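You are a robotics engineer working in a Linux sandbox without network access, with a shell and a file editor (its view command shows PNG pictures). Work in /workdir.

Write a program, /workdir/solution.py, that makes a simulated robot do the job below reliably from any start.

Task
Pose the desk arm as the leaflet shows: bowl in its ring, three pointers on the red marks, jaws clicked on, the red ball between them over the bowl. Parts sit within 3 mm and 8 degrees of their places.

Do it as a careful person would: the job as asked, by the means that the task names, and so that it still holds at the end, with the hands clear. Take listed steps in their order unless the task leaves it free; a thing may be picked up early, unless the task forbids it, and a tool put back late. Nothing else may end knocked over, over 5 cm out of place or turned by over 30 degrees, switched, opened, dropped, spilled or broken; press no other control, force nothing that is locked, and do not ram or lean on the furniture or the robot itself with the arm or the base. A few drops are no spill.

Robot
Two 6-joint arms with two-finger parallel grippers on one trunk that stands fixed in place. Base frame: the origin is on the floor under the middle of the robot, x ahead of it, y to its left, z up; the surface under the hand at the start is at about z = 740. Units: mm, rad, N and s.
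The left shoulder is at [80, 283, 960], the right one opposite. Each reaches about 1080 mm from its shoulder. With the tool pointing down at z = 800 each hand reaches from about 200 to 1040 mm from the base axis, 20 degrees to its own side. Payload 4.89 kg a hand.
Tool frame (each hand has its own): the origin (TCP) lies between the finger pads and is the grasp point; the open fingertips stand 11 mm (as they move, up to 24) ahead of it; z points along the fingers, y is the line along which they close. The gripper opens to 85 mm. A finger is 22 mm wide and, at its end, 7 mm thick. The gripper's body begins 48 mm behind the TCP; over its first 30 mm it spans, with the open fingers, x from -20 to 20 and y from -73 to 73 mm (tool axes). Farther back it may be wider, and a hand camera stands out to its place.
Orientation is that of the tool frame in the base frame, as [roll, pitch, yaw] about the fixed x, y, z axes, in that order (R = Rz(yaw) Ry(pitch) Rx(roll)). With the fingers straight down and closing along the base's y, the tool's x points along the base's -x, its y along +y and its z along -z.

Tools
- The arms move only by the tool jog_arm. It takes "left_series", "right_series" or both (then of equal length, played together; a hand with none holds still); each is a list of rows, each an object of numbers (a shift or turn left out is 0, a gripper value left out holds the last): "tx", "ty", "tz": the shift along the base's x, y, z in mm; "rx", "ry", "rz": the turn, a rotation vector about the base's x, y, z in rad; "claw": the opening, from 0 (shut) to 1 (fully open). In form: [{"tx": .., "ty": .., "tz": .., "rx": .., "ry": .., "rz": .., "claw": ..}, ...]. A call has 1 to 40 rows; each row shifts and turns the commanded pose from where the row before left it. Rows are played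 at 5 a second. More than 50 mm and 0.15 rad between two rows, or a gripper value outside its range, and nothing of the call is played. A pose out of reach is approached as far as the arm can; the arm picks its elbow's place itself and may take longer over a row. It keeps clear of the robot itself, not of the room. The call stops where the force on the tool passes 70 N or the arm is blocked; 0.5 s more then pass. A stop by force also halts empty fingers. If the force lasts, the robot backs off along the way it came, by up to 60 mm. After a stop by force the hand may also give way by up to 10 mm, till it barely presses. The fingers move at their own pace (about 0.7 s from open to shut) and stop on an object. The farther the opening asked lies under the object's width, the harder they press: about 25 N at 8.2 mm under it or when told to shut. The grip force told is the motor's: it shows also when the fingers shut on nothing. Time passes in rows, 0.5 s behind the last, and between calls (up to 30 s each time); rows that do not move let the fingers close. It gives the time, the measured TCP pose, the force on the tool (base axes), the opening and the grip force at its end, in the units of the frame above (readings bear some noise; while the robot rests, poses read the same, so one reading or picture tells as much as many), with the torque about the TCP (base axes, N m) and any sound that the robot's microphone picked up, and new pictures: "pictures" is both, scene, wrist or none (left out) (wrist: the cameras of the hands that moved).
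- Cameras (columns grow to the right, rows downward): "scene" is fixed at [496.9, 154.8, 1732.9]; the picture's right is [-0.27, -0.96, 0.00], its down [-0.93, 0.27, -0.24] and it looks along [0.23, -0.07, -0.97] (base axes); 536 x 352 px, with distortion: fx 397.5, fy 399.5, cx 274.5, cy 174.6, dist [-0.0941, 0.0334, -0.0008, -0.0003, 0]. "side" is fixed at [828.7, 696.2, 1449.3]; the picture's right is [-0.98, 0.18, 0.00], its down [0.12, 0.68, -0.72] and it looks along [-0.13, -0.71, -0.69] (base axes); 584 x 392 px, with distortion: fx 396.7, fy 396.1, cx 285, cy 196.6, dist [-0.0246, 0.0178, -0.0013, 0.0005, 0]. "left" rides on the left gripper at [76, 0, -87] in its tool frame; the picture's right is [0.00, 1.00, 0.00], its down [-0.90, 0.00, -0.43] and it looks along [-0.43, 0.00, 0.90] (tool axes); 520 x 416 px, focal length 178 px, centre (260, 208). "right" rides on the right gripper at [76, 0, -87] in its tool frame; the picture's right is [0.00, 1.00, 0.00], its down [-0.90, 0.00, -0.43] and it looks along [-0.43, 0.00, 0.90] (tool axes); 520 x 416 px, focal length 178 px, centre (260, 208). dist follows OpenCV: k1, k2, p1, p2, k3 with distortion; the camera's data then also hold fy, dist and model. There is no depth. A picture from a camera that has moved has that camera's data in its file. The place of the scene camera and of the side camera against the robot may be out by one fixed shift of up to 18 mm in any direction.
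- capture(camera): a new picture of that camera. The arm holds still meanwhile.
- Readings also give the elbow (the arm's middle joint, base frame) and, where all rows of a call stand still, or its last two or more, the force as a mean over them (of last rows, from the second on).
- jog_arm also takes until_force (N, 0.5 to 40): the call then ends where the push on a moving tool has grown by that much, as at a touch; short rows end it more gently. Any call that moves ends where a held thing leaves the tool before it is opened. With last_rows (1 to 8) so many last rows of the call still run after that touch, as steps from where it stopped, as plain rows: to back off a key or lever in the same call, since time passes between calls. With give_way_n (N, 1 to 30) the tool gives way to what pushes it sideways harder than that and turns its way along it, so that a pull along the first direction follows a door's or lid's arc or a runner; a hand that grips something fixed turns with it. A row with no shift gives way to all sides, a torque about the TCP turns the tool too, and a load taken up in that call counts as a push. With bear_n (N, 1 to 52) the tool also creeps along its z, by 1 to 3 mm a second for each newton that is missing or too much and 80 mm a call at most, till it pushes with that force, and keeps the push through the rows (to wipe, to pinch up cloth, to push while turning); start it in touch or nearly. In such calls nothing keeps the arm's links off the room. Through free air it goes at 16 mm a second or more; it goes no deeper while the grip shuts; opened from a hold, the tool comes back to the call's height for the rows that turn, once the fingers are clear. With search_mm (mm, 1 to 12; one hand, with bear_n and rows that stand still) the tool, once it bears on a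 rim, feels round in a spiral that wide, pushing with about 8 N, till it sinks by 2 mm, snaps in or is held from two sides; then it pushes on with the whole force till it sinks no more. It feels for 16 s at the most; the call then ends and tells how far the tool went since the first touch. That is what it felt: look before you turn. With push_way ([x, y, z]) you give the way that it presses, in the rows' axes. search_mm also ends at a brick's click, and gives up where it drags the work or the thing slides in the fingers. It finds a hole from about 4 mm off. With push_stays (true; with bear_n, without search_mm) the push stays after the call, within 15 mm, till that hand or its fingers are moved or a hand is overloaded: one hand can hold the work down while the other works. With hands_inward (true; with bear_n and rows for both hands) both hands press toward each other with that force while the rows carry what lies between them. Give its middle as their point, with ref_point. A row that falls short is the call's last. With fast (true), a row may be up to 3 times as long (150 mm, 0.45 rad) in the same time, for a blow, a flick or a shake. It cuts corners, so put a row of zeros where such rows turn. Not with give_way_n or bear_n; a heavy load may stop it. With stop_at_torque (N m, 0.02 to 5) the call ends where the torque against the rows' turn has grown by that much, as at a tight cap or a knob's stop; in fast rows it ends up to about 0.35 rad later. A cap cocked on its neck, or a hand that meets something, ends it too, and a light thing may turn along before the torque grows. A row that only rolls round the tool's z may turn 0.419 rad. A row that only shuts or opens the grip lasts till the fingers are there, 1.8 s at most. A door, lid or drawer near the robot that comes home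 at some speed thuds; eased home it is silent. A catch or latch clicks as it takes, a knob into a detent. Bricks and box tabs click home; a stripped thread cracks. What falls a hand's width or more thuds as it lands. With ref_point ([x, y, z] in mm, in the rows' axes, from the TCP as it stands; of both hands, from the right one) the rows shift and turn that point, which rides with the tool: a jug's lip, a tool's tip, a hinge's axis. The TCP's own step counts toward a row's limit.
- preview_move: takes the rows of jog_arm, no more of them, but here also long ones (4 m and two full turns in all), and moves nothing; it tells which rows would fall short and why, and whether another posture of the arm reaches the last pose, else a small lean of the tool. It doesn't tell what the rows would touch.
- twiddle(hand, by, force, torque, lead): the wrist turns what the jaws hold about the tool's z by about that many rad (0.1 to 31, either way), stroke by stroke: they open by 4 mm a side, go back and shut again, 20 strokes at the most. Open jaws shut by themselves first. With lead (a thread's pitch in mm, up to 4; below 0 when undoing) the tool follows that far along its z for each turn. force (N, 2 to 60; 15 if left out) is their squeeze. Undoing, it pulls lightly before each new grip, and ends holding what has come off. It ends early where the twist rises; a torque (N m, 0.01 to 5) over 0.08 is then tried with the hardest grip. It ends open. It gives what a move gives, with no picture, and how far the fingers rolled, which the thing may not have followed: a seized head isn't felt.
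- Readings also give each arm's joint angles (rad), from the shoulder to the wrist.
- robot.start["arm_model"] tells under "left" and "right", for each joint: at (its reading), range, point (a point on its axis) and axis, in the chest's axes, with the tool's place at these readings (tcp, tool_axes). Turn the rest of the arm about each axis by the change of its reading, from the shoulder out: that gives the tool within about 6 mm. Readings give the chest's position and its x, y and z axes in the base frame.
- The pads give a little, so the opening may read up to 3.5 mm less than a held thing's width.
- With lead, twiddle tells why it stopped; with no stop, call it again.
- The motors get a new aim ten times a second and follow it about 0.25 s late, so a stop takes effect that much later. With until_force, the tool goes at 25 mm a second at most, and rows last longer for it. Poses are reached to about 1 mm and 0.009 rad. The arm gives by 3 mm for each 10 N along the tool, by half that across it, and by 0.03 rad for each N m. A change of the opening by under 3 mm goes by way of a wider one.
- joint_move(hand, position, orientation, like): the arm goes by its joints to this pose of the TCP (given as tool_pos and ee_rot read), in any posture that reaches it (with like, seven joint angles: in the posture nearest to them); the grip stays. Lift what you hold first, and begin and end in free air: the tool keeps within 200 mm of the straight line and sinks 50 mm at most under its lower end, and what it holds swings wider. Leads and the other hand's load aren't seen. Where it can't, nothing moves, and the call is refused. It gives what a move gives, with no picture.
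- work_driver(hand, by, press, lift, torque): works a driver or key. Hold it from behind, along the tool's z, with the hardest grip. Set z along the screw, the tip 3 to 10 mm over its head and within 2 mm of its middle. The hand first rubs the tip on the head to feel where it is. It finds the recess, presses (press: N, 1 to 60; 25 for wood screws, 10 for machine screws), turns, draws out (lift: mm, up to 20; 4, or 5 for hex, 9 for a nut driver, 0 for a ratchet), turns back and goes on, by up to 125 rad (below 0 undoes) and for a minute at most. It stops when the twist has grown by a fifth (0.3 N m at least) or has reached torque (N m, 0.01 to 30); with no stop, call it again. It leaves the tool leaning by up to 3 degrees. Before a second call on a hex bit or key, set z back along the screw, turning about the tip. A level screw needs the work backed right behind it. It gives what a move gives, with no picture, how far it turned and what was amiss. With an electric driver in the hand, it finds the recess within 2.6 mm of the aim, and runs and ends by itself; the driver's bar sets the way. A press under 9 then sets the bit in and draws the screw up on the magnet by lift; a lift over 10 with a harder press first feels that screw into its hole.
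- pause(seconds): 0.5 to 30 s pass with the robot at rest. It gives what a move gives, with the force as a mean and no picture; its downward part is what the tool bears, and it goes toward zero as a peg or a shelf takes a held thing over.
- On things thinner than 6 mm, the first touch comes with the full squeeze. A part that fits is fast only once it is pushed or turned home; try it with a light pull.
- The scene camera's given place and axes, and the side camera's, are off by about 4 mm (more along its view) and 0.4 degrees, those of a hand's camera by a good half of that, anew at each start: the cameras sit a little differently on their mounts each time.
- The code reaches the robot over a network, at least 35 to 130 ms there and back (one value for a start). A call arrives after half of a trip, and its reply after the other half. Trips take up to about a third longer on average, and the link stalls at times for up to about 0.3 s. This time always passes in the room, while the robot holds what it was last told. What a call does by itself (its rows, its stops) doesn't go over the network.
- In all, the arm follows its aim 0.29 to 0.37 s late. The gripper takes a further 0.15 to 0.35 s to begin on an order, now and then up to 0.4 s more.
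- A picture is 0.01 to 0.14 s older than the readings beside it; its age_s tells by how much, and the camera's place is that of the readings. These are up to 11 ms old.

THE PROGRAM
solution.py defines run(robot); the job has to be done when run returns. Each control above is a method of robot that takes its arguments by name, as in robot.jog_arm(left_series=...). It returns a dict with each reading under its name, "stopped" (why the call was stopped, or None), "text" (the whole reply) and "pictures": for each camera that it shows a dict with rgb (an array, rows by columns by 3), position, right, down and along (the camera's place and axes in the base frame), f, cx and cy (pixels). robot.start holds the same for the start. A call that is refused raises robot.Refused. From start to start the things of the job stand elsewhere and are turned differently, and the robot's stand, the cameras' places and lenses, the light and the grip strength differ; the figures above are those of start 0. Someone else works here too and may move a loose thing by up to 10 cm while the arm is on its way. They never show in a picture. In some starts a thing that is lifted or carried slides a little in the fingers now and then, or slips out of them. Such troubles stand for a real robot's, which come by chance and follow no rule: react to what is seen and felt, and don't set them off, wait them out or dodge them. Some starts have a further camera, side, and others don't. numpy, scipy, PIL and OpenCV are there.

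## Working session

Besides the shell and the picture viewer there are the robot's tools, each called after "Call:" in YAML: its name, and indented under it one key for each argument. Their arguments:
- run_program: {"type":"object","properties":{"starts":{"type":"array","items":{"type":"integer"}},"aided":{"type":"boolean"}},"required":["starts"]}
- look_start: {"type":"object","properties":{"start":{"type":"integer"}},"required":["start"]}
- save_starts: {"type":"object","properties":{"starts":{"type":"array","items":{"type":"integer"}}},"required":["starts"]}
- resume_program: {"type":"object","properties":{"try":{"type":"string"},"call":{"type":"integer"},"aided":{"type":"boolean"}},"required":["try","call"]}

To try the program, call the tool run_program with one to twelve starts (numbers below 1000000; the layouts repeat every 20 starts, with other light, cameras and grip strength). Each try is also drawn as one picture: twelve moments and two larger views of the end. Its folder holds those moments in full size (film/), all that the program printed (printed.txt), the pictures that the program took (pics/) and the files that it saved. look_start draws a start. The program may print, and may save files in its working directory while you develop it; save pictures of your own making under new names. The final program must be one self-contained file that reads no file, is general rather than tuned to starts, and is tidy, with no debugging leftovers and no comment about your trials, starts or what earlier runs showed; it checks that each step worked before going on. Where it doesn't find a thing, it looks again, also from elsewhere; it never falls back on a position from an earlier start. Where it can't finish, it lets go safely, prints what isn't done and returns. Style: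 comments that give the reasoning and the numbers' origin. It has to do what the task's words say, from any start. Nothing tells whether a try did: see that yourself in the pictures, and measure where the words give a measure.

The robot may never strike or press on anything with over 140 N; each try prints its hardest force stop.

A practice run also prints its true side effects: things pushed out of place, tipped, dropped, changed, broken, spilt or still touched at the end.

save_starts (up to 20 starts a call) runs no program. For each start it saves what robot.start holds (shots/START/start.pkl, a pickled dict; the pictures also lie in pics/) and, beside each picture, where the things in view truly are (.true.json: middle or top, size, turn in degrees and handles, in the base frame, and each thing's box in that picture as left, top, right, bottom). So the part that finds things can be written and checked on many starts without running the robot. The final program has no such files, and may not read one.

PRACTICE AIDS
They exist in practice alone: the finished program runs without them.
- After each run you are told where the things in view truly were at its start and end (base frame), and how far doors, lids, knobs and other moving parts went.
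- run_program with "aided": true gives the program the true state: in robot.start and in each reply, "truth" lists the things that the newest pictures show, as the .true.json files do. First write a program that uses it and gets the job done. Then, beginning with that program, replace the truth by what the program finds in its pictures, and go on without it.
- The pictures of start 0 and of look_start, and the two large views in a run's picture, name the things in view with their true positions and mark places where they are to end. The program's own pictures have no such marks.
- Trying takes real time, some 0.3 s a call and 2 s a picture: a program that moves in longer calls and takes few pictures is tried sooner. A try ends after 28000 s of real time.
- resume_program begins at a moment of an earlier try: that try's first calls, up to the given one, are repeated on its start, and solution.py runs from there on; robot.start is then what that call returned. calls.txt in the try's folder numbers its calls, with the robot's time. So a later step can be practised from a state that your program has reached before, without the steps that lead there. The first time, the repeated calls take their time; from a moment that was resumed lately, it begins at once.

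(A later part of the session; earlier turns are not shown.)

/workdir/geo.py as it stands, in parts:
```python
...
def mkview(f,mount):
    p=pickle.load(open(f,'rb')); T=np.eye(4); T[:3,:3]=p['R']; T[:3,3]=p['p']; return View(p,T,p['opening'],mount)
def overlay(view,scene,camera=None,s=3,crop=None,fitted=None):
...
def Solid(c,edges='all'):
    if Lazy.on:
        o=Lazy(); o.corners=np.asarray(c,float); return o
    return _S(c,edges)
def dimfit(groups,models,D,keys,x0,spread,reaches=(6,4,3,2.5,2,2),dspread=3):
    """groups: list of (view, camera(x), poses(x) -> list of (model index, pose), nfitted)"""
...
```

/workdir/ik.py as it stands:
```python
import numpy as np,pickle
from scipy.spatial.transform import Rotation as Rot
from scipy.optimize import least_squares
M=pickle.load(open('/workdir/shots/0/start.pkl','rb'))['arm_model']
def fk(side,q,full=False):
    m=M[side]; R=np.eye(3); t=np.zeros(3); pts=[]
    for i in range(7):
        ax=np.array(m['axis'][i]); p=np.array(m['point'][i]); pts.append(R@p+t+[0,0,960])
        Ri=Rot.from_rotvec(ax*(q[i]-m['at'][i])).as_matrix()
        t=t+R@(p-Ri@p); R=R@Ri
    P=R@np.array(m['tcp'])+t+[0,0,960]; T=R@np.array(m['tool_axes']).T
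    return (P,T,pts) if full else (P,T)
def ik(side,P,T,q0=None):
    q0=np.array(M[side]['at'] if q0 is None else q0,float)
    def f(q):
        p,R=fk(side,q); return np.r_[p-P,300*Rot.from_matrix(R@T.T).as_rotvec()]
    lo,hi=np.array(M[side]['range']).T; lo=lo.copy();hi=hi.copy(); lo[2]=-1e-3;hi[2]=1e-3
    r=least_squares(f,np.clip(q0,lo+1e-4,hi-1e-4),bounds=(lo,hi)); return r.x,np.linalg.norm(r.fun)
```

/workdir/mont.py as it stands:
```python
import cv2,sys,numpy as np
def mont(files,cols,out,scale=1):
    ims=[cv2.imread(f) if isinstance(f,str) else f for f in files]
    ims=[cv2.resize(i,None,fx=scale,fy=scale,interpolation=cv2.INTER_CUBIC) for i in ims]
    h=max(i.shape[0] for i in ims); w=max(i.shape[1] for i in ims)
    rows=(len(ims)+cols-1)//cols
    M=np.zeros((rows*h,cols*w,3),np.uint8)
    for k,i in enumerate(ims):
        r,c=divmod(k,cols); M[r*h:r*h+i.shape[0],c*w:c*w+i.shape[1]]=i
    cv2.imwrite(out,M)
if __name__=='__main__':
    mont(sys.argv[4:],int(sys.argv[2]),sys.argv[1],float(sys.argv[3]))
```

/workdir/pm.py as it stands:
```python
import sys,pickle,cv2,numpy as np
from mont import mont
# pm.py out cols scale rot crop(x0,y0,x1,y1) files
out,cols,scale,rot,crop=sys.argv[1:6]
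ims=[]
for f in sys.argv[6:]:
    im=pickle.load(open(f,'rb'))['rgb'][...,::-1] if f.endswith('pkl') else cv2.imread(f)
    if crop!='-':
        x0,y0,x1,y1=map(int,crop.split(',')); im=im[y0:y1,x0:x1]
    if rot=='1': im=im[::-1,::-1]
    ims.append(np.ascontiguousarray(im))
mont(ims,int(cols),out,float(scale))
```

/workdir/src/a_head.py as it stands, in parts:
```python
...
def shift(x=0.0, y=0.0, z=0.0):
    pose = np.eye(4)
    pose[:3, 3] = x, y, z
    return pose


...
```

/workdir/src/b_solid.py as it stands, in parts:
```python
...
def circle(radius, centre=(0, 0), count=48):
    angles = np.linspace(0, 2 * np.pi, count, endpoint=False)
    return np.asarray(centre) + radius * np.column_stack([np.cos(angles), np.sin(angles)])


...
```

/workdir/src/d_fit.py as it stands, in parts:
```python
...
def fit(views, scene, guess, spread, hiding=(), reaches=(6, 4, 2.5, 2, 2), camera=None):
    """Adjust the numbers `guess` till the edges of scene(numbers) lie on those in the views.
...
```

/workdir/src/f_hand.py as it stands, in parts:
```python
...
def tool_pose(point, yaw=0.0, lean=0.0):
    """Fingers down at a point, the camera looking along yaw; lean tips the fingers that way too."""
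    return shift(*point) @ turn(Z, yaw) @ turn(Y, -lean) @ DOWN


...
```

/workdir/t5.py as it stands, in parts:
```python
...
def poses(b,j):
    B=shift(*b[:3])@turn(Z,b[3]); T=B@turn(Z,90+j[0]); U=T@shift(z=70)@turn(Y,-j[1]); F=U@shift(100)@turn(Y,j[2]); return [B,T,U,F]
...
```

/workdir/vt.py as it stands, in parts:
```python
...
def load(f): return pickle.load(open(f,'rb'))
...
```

View /workdir/v/m.png

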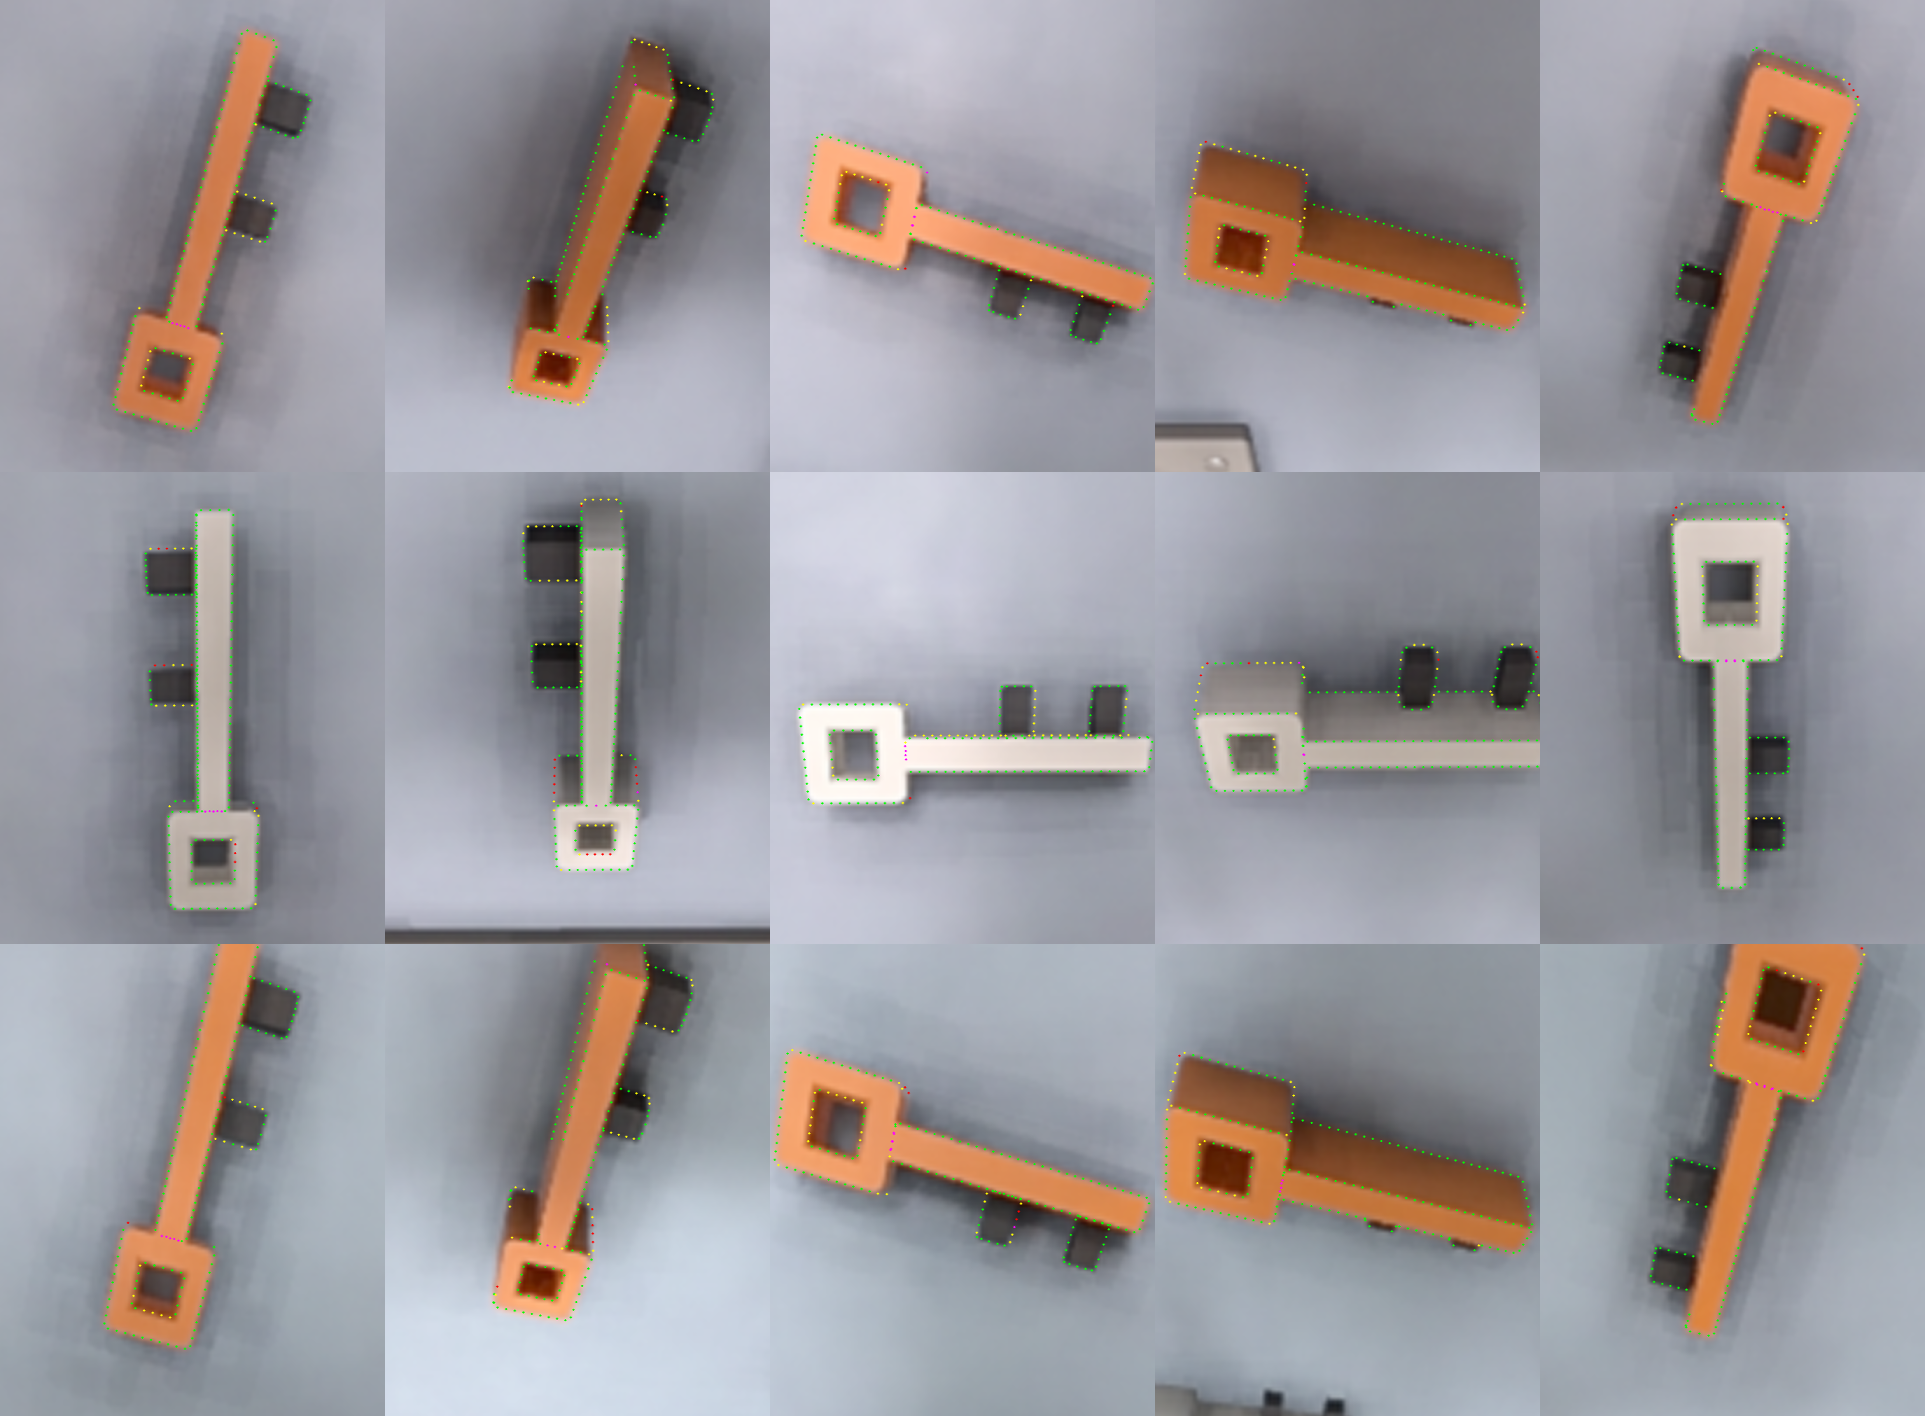

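```bash
cd /workdir; cat > t12.py <<'EOF'
__name__='x'; exec(open('t5.py').read())
import glob
D,X0=pickle.load(open('D4.pkl','rb')); X0=X0.reshape(-1,10)
W=dict(r0=31,r1=41.5,r2=51.5,r3=60,r4=66.5,H=77,z1=12,z2=30,z3=52)
def wm(d):
    g=type('G',(),d)
    return [[Solid([(x,y,z) for r,z in((g.r0,0),(g.r1,g.z1),(g.r2,g.z2),(g.r3,g.z3),(g.r4,g.H)) for x,y in circle(r,count=40)],'outline')]]
T={14:(733,-291),5:(657,-248),9:(718,-199)}; K={14:0,5:2,9:4}; G=[];x0=[];M=wm(W)
for k,(s,(x,y)) in enumerate(T.items()):
    V=[mkview(f,X0[K[s],:6]) for f in sorted(glob.glob(f'runs/008_start{s}/w[-08]*.pkl'))]
    n,q=fit(V,lambda n:[(M[0],shift(*n[:3]))],[x,y,X0[K[s],8]],[5,5,.1],reaches=(10,6,4,3,2,2)); print(s,n,q)
    x0+=list(n)
    for v in V: G.append((v,lambda n,v=v:v.camera,lambda n,k=k:[(0,shift(*n[3*k:3*k+3]))],1))
x,W=dimfit(G,wm,W,'r0 r1 r2 r3 r4 H'.split(),x0,[3,3,.1]*3,reaches=(4,3,2,2,2))
M=wm(W)
mont([overlay(v,[(M[m],P) for m,P in ps(x)],s=3,crop=(160,20,360,230)) for v,c,ps,_ in G[0:12]],4,'v/m.png',.75)
k=np.arange(300)+.5; z=1-k/150; a=k*np.pi*(3-5**.5); S=np.column_stack([np.sqrt(1-z*z)*np.cos(a),np.sqrt(1-z*z)*np.sin(a),z])
for s,p in {14:(715,205),5:(765,305),9:(815,355)}.items():
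    V=[mkview(f,X0[K[s]+1,:6]) for f in sorted(glob.glob(f'runs/008_start{s}/rj*.pkl'))]
    for r in (13,13.1):
        B=[Solid(S*r,'outline')]
        print(s,r,fit(V,lambda n:[(B,shift(*n))],[*p,757],[3,3,3]),[fit([v],lambda n:[(B,shift(*n))],[*p,757],[3,3,3])[0] for v in V[:3]])
EOF
python3 t12.py
cat > t13.py <<'EOF'
__name__='x'; exec(open('t5.py').read()); exec(open('src/f_hand.py').read())
import ik,json,glob
L=[]
for s in range(20):
    t=json.load(open(glob.glob(f'shots/{s}/pics/*scene.true.json')[0])); t=t if isinstance(t,list) else t['things']
    d={o['name']:o for o in t}; p=d['arm turntable']['pivot'][:2] if 'arm turntable' in d else None
    L.append(p)
    print(s,p,*[(n[:6],np.array(d[n]['centre'][:2])-p,d[n]['yaw']) for n in('target bowl','orange jaw','white jaw') if n in d and p])
for p in sorted({tuple(p) for p in L if p})+[(815,-205),(865,-105),(565,-255)]:
    out=[]
    for side in('left','right'):
      for lean in (0,12,24):
        e=0
        for j in ((-30,0,0),(-30,25,0),(-30,48,0),(-30,45,50),(15,45,45)):
            F=poses([*p,740,0],j)[3]; T=F@tool_pose((54,0,15),-90,lean); e=max(e,ik.ik(side,T[:3,3],T[:3,:3])[1])
        out.append(round(e))
    print(p,out)
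EOF
python3 t13.py
```

```text
14 [ 734.04 -291.25  740.13] 0.9114583333333334
5 [ 657.53 -247.07  740.7 ] 0.8774752475247525
9 [ 718.62 -198.55  740.6 ] 0.8640897755610972
4 hit 0.819 med 0.191
3 hit 0.846 med 0.189
2 hit 0.848 med 0.185
2 hit 0.857 med 0.188
2 hit 0.855 med 0.188
[ 734.19 -291.18  740.17  657.58 -247.06  740.68  718.48 -198.66  740.57]
r0=31.00?, r1=43.10, r2=52.55, r3=60.27, r4=66.86, H=75.91
14 13 (array([714.44, 204.76, 757.62]), np.float64(0.9612676056338029)) [array([714.67, 204.72, 760.  ]), array([714.6 , 206.07, 759.11]), array([714.34, 204.73, 758.5 ])]
14 13.1 (array([714.54, 204.74, 757.43]), np.float64(1.0)) [array([714.68, 204.69, 759.03]), array([714.6 , 205.55, 758.38]), array([714.36, 204.74, 757.61])]
5 13 (array([764.94, 304.77, 758.01]), np.float64(0.9486301369863014)) [array([764.91, 304.56, 760.87]), array([765.26, 305.45, 758.53]), array([765.14, 304.64, 759.55])]
5 13.1 (array([765.04, 304.68, 757.73]), np.float64(1.0)) [array([764.9 , 304.57, 760.04]), array([765.28, 304.97, 757.85]), array([765.13, 304.64, 758.67])]
9 13 (array([814.65, 354.73, 758.57]), np.float64(0.9319727891156463)) [array([814.75, 354.71, 760.08]), array([815.15, 356.15, 759.87]), array([814.78, 354.72, 759.9 ])]
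9 13.1 (array([814.71, 354.75, 758.04]), np.float64(0.9761904761904762)) [array([814.75, 354.73, 759.17]), array([815.16, 355.61, 759.04]), array([814.77, 354.71, 758.97])]
Still running in the background as job /tmp/bash_jobs.1000/78581cbd48d6 (pid 1855).
```

View /workdir/v/m.png

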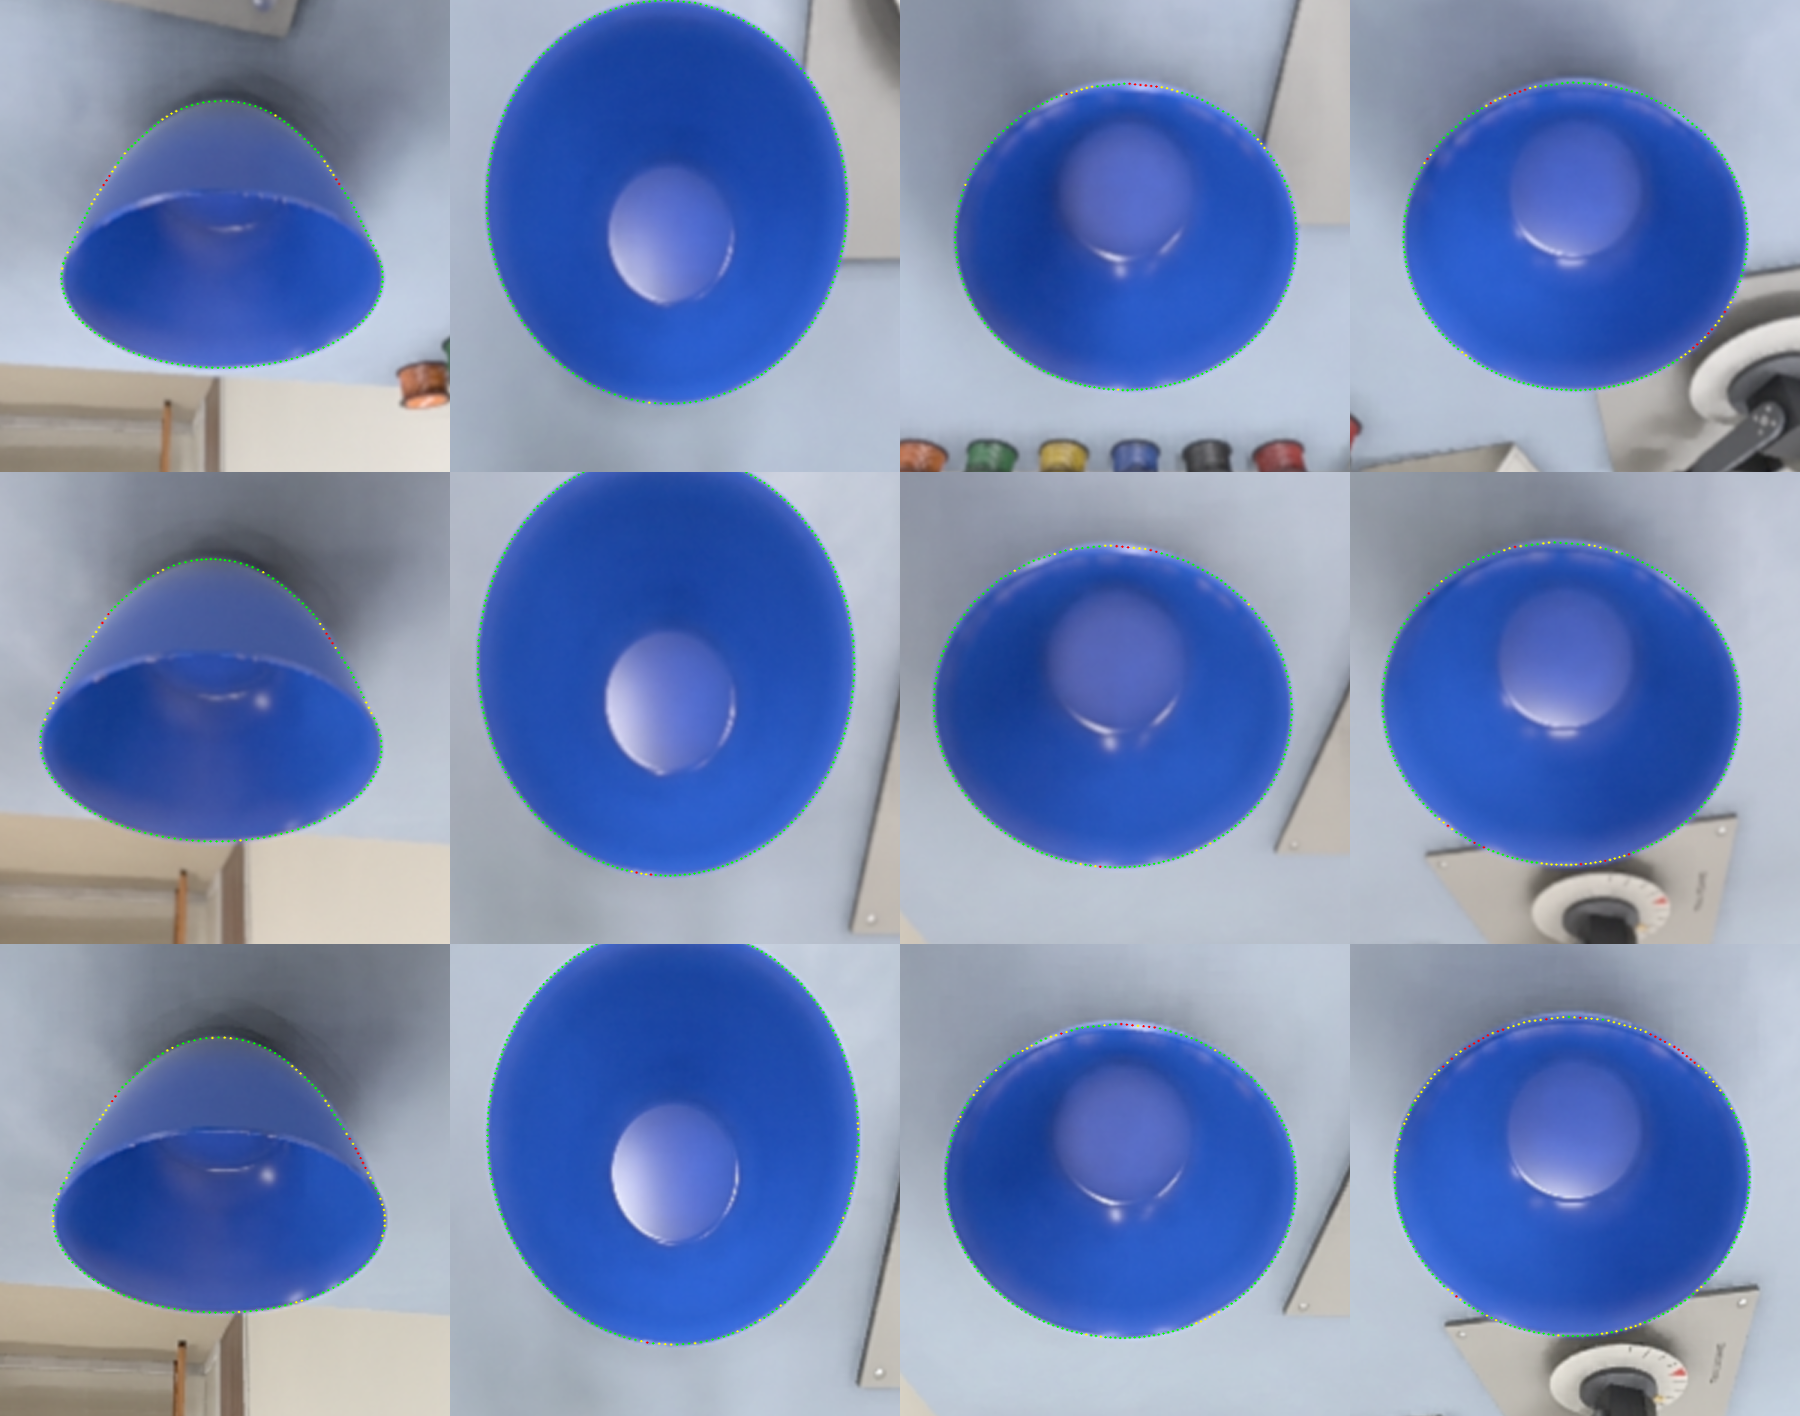

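```bash
sleep 20; cat /tmp/bash_jobs.1000/78581cbd48d6/stdout | tail -45; cat /tmp/bash_jobs.1000/78581cbd48d6/stderr; top -bn1 | head -12
```

```text
14 [ 734.04 -291.25  740.13] 0.9114583333333334
5 [ 657.53 -247.07  740.7 ] 0.8774752475247525
9 [ 718.62 -198.55  740.6 ] 0.8640897755610972
4 hit 0.819 med 0.191
3 hit 0.846 med 0.189
2 hit 0.848 med 0.185
2 hit 0.857 med 0.188
2 hit 0.855 med 0.188
[ 734.19 -291.18  740.17  657.58 -247.06  740.68  718.48 -198.66  740.57]
r0=31.00?, r1=43.10, r2=52.55, r3=60.27, r4=66.86, H=75.91
14 13 (array([714.44, 204.76, 757.62]), np.float64(0.9612676056338029)) [array([714.67, 204.72, 760.  ]), array([714.6 , 206.07, 759.11]), array([714.34, 204.73, 758.5 ])]
14 13.1 (array([714.54, 204.74, 757.43]), np.float64(1.0)) [array([714.68, 204.69, 759.03]), array([714.6 , 205.55, 758.38]), array([714.36, 204.74, 757.61])]
5 13 (array([764.94, 304.77, 758.01]), np.float64(0.9486301369863014)) [array([764.91, 304.56, 760.87]), array([765.26, 305.45, 758.53]), array([765.14, 304.64, 759.55])]
5 13.1 (array([765.04, 304.68, 757.73]), np.float64(1.0)) [array([764.9 , 304.57, 760.04]), array([765.28, 304.97, 757.85]), array([765.13, 304.64, 758.67])]
9 13 (array([814.65, 354.73, 758.57]), np.float64(0.9319727891156463)) [array([814.75, 354.71, 760.08]), array([815.15, 356.15, 759.87]), array([814.78, 354.72, 759.9 ])]
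9 13.1 (array([814.71, 354.75, 758.04]), np.float64(0.9761904761904762)) [array([814.75, 354.73, 759.17]), array([815.16, 355.61, 759.04]), array([814.77, 354.71, 758.97])]
top - 18:10:34 up  1:00,  0 users,  load average: 1.00, 0.92, 0.65
Tasks: 75 total, 2 running, 73 sleep, 0 d-sleep, 0 stopped, 0 zombie
%Cpu(s): 51.2 us,  0.0 sy,  0.0 ni, 46.5 id,  0.0 wa,  0.0 hi,  0.0 si,  2.3 st 
MiB Mem :   3987.3 total,   3760.0 free,    291.8 used,    118.5 buff/cache     
MiB Swap:      0.0 total,      0.0 free,      0.0 used.   3695.5 avail Mem 

  PID USER      PR  NI    VIRT    RES    SHR S  %CPU  %MEM     TIME+ COMMAND
 1864 agent     20   0  492700  95204  52220 R  95.3   2.3  10:04.44 python3.13
    1 root      10 -10   67032  12692   9816 S   0.0   0.3   0:14.32 process_a+
    2 root      20   0       0      0      0 S   0.0   0.0   0:00.00 kthreadd
    3 root      20   0       0      0      0 S   0.0   0.0   0:00.00 pool_work+
    4 root       0 -20       0      0      0 I   0.0   0.0   0:00.00 kworker/R+
```

```bash
kill -- -$(cat /tmp/bash_jobs.1000/78581cbd48d6/pid); cd /workdir; cat > ik.py <<'EOF'
import numpy as np,pickle,cv2
M=pickle.load(open('/workdir/shots/0/start.pkl','rb'))['arm_model']
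M={s:{k:np.array(v,float) for k,v in M[s].items() if k in('axis','point','at','tcp','tool_axes','range')} for s in('left','right')}
def fk(side,q,full=False):
    m=M[side]; R=np.eye(3); t=np.array([0,0,960.]); pts=[]; axs=[]
    for i in range(7):
        ax=m['axis'][i]; p=m['point'][i]; pts.append(R@p+t); axs.append(R@ax)
        Ri=cv2.Rodrigues(ax*(q[i]-m['at'][i]))[0]
        t=t+R@(p-Ri@p); R=R@Ri
    P=R@m['tcp']+t; T=R@m['tool_axes'].T
    return (P,T,np.array(pts),np.array(axs)) if full else (P,T)
def ik(side,P,T,q0=None):
    q=np.array(M[side]['at'] if q0 is None else q0,float); lo,hi=M[side]['range'].T
    for it in range(60):
        p,R,pts,axs=fk(side,q,True); e=np.r_[P-p,300*cv2.Rodrigues(T@R.T)[0].ravel()]
        if np.linalg.norm(e)<.1: break
        J=np.vstack([np.cross(axs,p-pts).T,300*axs.T]); J[:,2]=0
        d=J.T@np.linalg.solve(J@J.T+400*np.eye(6),e); q=np.clip(q+d*min(1,.3/np.abs(d).max()),lo,hi)
    return q,np.linalg.norm(e)
EOF
timeout 300 python3 -u t13.py
```

```text
0 [765.0, -55.0] ('target', array([  74., -115.]), 149.0) ('orange', array([-43., 334.]), 89.0) ('white ', array([ 39., 335.]), 107.0)
1 [815.0, -155.0] ('target', array([  -3., -199.]), 159.0) ('orange', array([-93., 356.]), 109.0) ('white ', array([ 31., 353.]), 137.0)
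2 [815.0, -55.0] ('target', array([ -70., -214.]), 94.0) ('orange', array([-178.,  271.]), 111.0) ('white ', array([ 22., 363.]), 104.0)
3 [765.0, -105.0] ('target', array([  76., -163.]), 21.0) ('orange', array([-160.,  310.]), 143.0) ('white ', array([ 26., 341.]), -108.0)
4 [715.0, -155.0] ('target', array([ -28., -153.]), 62.0) ('orange', array([-81., 329.]), 106.0) ('white ', array([ 29., 345.]), 126.0)
5 [665.0, -55.0] ('target', array([  -8., -193.]), 80.0) ('orange', array([-61., 367.]), 111.0) ('white ', array([ 18., 315.]), 122.0)
6 [715.0, -205.0] ('target', array([ -38., -163.]), 133.0) ('orange', array([-105.,  331.]), 127.0) ('white ', array([ -6., 349.]), 115.0)
7 [665.0, -5.0] ('target', array([  55., -203.]), 168.0) ('orange', array([-129.,  309.]), 122.0) ('white ', array([-10., 362.]), 112.0)
8 [815.0, -55.0] ('target', array([ 133., -252.]), -84.0) ('orange', array([-119.,  317.]), 137.0) ('white ', array([ -9., 350.]), 121.0)
9 [715.0, -5.0] ('target', array([   3., -194.]), -103.0) ('orange', array([-56., 367.]), 105.0) ('white ', array([ 28., 332.]), 108.0)
10 [715.0, -105.0] ('target', array([  30., -196.]), 122.0) ('orange', array([-104.,  337.]), 106.0) ('white ', array([  8., 366.]), 112.0)
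11 [815.0, -205.0] ('target', array([   5., -220.]), -81.0) ('orange', array([-163.,  245.]), 115.0) ('white ', array([-50., 342.]), 110.0)
12 [765.0, -205.0] ('target', array([ -71., -252.]), 85.0) ('orange', array([-178.,  246.]), 107.0) ('white ', array([ 29., 336.]), 124.0)
13 [715.0, -105.0] ('target', array([ -71., -187.]), -140.0) ('orange', array([-174.,  288.]), 113.0) ('white ', array([-37., 331.]), 151.0)
14 [615.0, -155.0] ('target', array([ 118., -136.]), -9.0) ('orange', array([-168.,  284.]), 104.0) ('white ', array([-31., 329.]), 120.0)
15 [765.0, -55.0] ('target', array([ -22., -238.]), -30.0) ('orange', array([-94., 338.]), 120.0) ('white ', array([  3., 350.]), 135.0)
16 [715.0, -55.0] ('target', array([-125., -150.]), 80.0) ('orange', array([-179.,  273.]), 90.0) ('white ', array([ 14., 326.]), 132.0)
17 [815.0, -155.0] ('target', array([  18., -171.]), -110.0) ('orange', array([-42., 329.]), 100.0) ('white ', array([ 16., 341.]), 109.0)
18 [715.0, -155.0] ('target', array([ -80., -157.]), 85.0) ('orange', array([-70., 340.]), 142.0) ('white ', array([ 21., 332.]), 131.0)
19 [815.0, -105.0] ('target', array([   2., -230.]), 128.0) ('orange', array([-62., 355.]), 128.0) ('white ', array([ 32., 326.]), 130.0)
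(615.0, -155.0) [0, 0, 0, 0, 0, 0]
(665.0, -55.0) [0, 0, 0, 0, 0, 0]
(665.0, -5.0) [0, 0, 0, 0, 0, 0]
(715.0, -205.0) [86, 0, 0, 0, 0, 0]
(715.0, -155.0) [0, 0, 0, 0, 0, 0]
(715.0, -105.0) [0, 0, 0, 0, 0, 0]
(715.0, -55.0) [0, 0, 0, 0, 0, 0]
(715.0, -5.0) [0, 0, 0, 8, 0, 0]
(765.0, -205.0) [195, 0, 0, 0, 0, 0]
(765.0, -105.0) [0, 0, 0, 0, 0, 0]
(765.0, -55.0) [0, 0, 0, 68, 0, 0]
(815.0, -205.0) [292, 145, 0, 0, 0, 0]
(815.0, -155.0) [193, 0, 0, 48, 0, 0]
(815.0, -105.0) [76, 0, 0, 140, 14, 0]
(815.0, -55.0) [0, 0, 0, 226, 132, 28]
(815, -205) [292, 145, 0, 0, 0, 0]
(865, -105) [224, 24, 0, 289, 192, 99]
(565, -255) [0, 0, 0, 0, 0, 0]
```

```bash
cd /workdir; python3 - <<'EOF'
import json,glob,numpy as np
for s in range(20):
    t=json.load(open(glob.glob(f'shots/{s}/pics/*scene.true.json')[0])); t=t if isinstance(t,list) else t['things']
    d={o['name']:o for o in t}; p=np.array(d['arm turntable']['pivot'][:2])
    o=d.get('leaflet'); print(s,p,o and (np.array(o['centre'][:2])-p,o['size'],o['yaw'],o.get('tilt'),o.get('foot_top_z')), [(n,np.array(v['centre'][:2])-p) for n,v in d.items() if 'green bus' in n][:1])
print(list(d))
EOF
python3 pm.py v/m.png 3 1.3 0 - runs/007_start7/k{0,2,4}.pkl runs/006_start7/g{0,1,2}.pkl; ls runs/005_start7 runs/007_start7/film; cat runs/007_start7/printed.txt | cut -c1-220 | head -50
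```

```text
0 [765. -55.] (array([239., 284.]), [420.0, 193.0, 265.0], -87.0, 0, [740.0, 1005.0]) [('green bus lead', array([-12., 655.]))]
1 [ 815. -155.] None [('green bus lead', array([-12., 655.]))]
2 [815. -55.] None []
3 [ 765. -105.] None [('green bus lead', array([-12., 655.]))]
4 [ 715. -155.] (array([288., 314.]), [420.0, 193.0, 265.0], -83.0, 0, [740.0, 1005.0]) [('green bus lead', array([-12., 655.]))]
5 [665. -55.] None [('green bus lead', array([-12., 655.]))]
6 [ 715. -205.] (array([241., 310.]), [420.0, 193.0, 265.0], -87.0, 0, [740.0, 1005.0]) [('green bus lead', array([-12., 656.]))]
7 [665.  -5.] (array([294., 298.]), [420.0, 193.0, 265.0], -96.0, 0, [740.0, 1005.0]) [('green bus lead', array([-12., 655.]))]
8 [815. -55.] None [('green bus lead', array([-12., 655.]))]
9 [715.  -5.] None []
10 [ 715. -105.] None [('green bus lead', array([-12., 655.]))]
11 [ 815. -205.] None [('green bus lead', array([-12., 656.]))]
12 [ 765. -205.] None []
13 [ 715. -105.] None [('green bus lead', array([-12., 655.]))]
14 [ 615. -155.] None [('green bus lead', array([-12., 655.]))]
15 [765. -55.] None []
16 [715. -55.] (array([288., 293.]), [420.0, 193.0, 265.0], -87.0, 0, [740.0, 1005.0]) [('green bus lead', array([-12., 656.]))]
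17 [ 815. -155.] None []
18 [ 715. -155.] None [('green bus lead', array([-12., 655.]))]
19 [ 815. -105.] None [('green bus lead', array([-12., 655.]))]
['target bowl', 'red trial ball', 'orange jaw', 'white jaw', 'arm turntable', 'upper arm link', 'green trial ball', 'yellow trial ball', 'forearm link', 'green bus lead']
runs/005_start7:
bw0.pkl
bw1.pkl
bw2.pkl
bw3.pkl
bw4.pkl
calls.txt
film
film.png
g0.pkl
g1.pkl
g2.pkl
pics
printed.txt
solution.py

runs/007_start7/film:
00_0s.png
01_11s.png
02_28s.png
03_41s.png
04_52s.png
05_63s.png
06_83s.png
07_94s.png
08_105s.png
09_120s.png
10_143s.png
11_152s.png
short left [500 400 900] [498.3 400.7 897.2] 0.002962358161548926 
STOP stopped in row 19 (left hand): the force on the tool changed by as much as was asked; the commanded pose now lies on the row's line, as far along as the tool got
table 85 [502.  400.4 750.7] F [-0.4, 0.4, -0.1] M [0.03, 0.01, 0.02] op 85.2 0.1 
STOP stopped in row 12 (left hand): the force on the tool changed by as much as was asked; the commanded pose now lies on the row's line, as far along as the tool got
table 50 [500.3 399.8 761. ] F [-0.3, 0.0, 1.0] M [0.0, -0.01, 0.02] op 50.4 0.1 
STOP stopped in row 10 (left hand): the force on the tool changed by as much as was asked; the commanded pose now lies on the row's line, as far along as the tool got
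table 24 [500.2 400.  763.8] F [-0.1, 0.6, -0.2] M [0.0, -0.03, 0.02] op 24.2 0.1 
STOP stopped in row 10 (left hand): the force on the tool changed by as much as was asked; the commanded pose now lies on the row's line, as far along as the tool got
table 0 [499.9 400.7 764. ] F [-0.4, 0.2, 0.2] M [0.02, 0.0, -0.05] op 0.3 18.5 
   fine 3 [-0.66 -0.1   0.2  -0.17 -0.03 -0.04]
grip [535.7 283.7 767.4] F [-0.9, -0.3, 0.4] M [0.02, 0.01, -0.01] op 17.9 25.9 
   fine 3 [ 0.14  0.85  0.26  0.2  -0.04  0.39]
   fine 3 [-0.44  0.61  0.26  0.25 -0.03 -0.12]
short right [450   0 950] [447.1   0.  951.2] 0.0053851640334038105 
short right [450  60 900] [451.6  38.8 917.6] 1.0914361347304187 
short right [568.32 133.45 821.53] [451.6  38.9 917.6] 1.0900177535710134 
0 16.1 [603.6 146.3 915.8] F [0.9, 1.2, 0.2] M [-0.01, 0.01, 0.01] op 17.9 26.0 
1 15.1 [603.8 146.  914.8] F [0.4, 0.9, -0.4] M [0.0, 0.02, 0.03] op 17.9 25.9 
2 14.0 [604.9 145.8 913.6] F [-0.3, 0.3, -1.1] M [-0.02, 0.01, 0.03] op 17.9 25.4 
3 13.3 [604.9 145.8 912.9] F [0.8, 0.0, 0.5] M [0.01, -0.01, 0.02] op 17.9 25.4 
4 12.2 [604.9 146.  911.8] F [0.4, 0.3, -0.4] M [-0.01, 0.01, -0.01] op 17.9 25.6 
[15.2, 42.5, 40.6]
5 11.2 [604.6 145.6 910.8] F [0.1, 0.3, 0.1] M [-0.01, 0.0, 0.01] op 17.9 26.1 
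6 10.2 [604.7 145.8 909.8] F [0.0, -0.6, 0.5] M [-0.02, -0.05, 0.01] op 17.9 25.6 
7 9.3 [604.8 145.7 908.9] F [0.5, 0.1, 0.2] M [-0.01, 0.0, 0.02] op 17.9 25.4 
8 8.3 [604.8 145.7 907.9] F [0.4, -0.1, 0.6] M [-0.02, 0.0, -0.02] op 17.9 25.8 
9 6.4 [604.8 145.8 906. ] F [0.2, -1.0, -0.1] M [0.02, 0.01, 0.02] op 17.9 25.9 
[15.1, 42.4, 40.6]
10 6.4 [603.9 145.9 906. ] F [0.6, 0.2, 0.4] M [-0.03, -0.04, 0.0] op 17.9 26.2 
11 5.2 [604.  146.2 904.9] F [0.0, 0.1, 0.2] M [0.01, 0.03, 0.02] op 17.9 25.3 
12 4.5 [604.  145.8 904.1] F [1.6, 0.5, 0.8] M [0.01, 0.02, 0.01] op 17.9 26.1 
13 3.3 [603.8 145.9 902.9] F [0.4, 0.1, 0.1] M [0.02, -0.04, 0.04] op 17.9 25.6 
14 2.3 [603.8 146.1 901.9] F [0.4, -0.7, -0.7] M [0.01, 0.02, 0.02] op 17.9 25.8 
[15.2, 42.3, 40.7]
15 1.7 [603.8 145.9 901.3] F [-0.3, 0.4, 0.9] M [-0.01, -0.03, -0.02] op 17.9 26.2 
16 0.8 [603.7 146.  900.4] F [-0.6, 1.0, 2.0] M [-0.01, -0.01, -0.05] op 17.9 26.1 
17 0.3 [604.  146.3 900. ] F [-2.3, 0.3, -0.2] M [-0.21, -0.08, -0.02] op 17.9 26.0 ['heard: snap']
18 0.0 [604.2 146.6 899.7] F [-1.4, 1.2, 3.8] M [-0.24, -0.05, -0.04] op 17.9 25.6 
19 -0.3 [604.2 146.6 899.4] F [-1.0, 4.6, 4.3] M [-0.15, 0.0, -0.07] op 17.9 25.2 
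[15.2, 42.2, 40.9]
```

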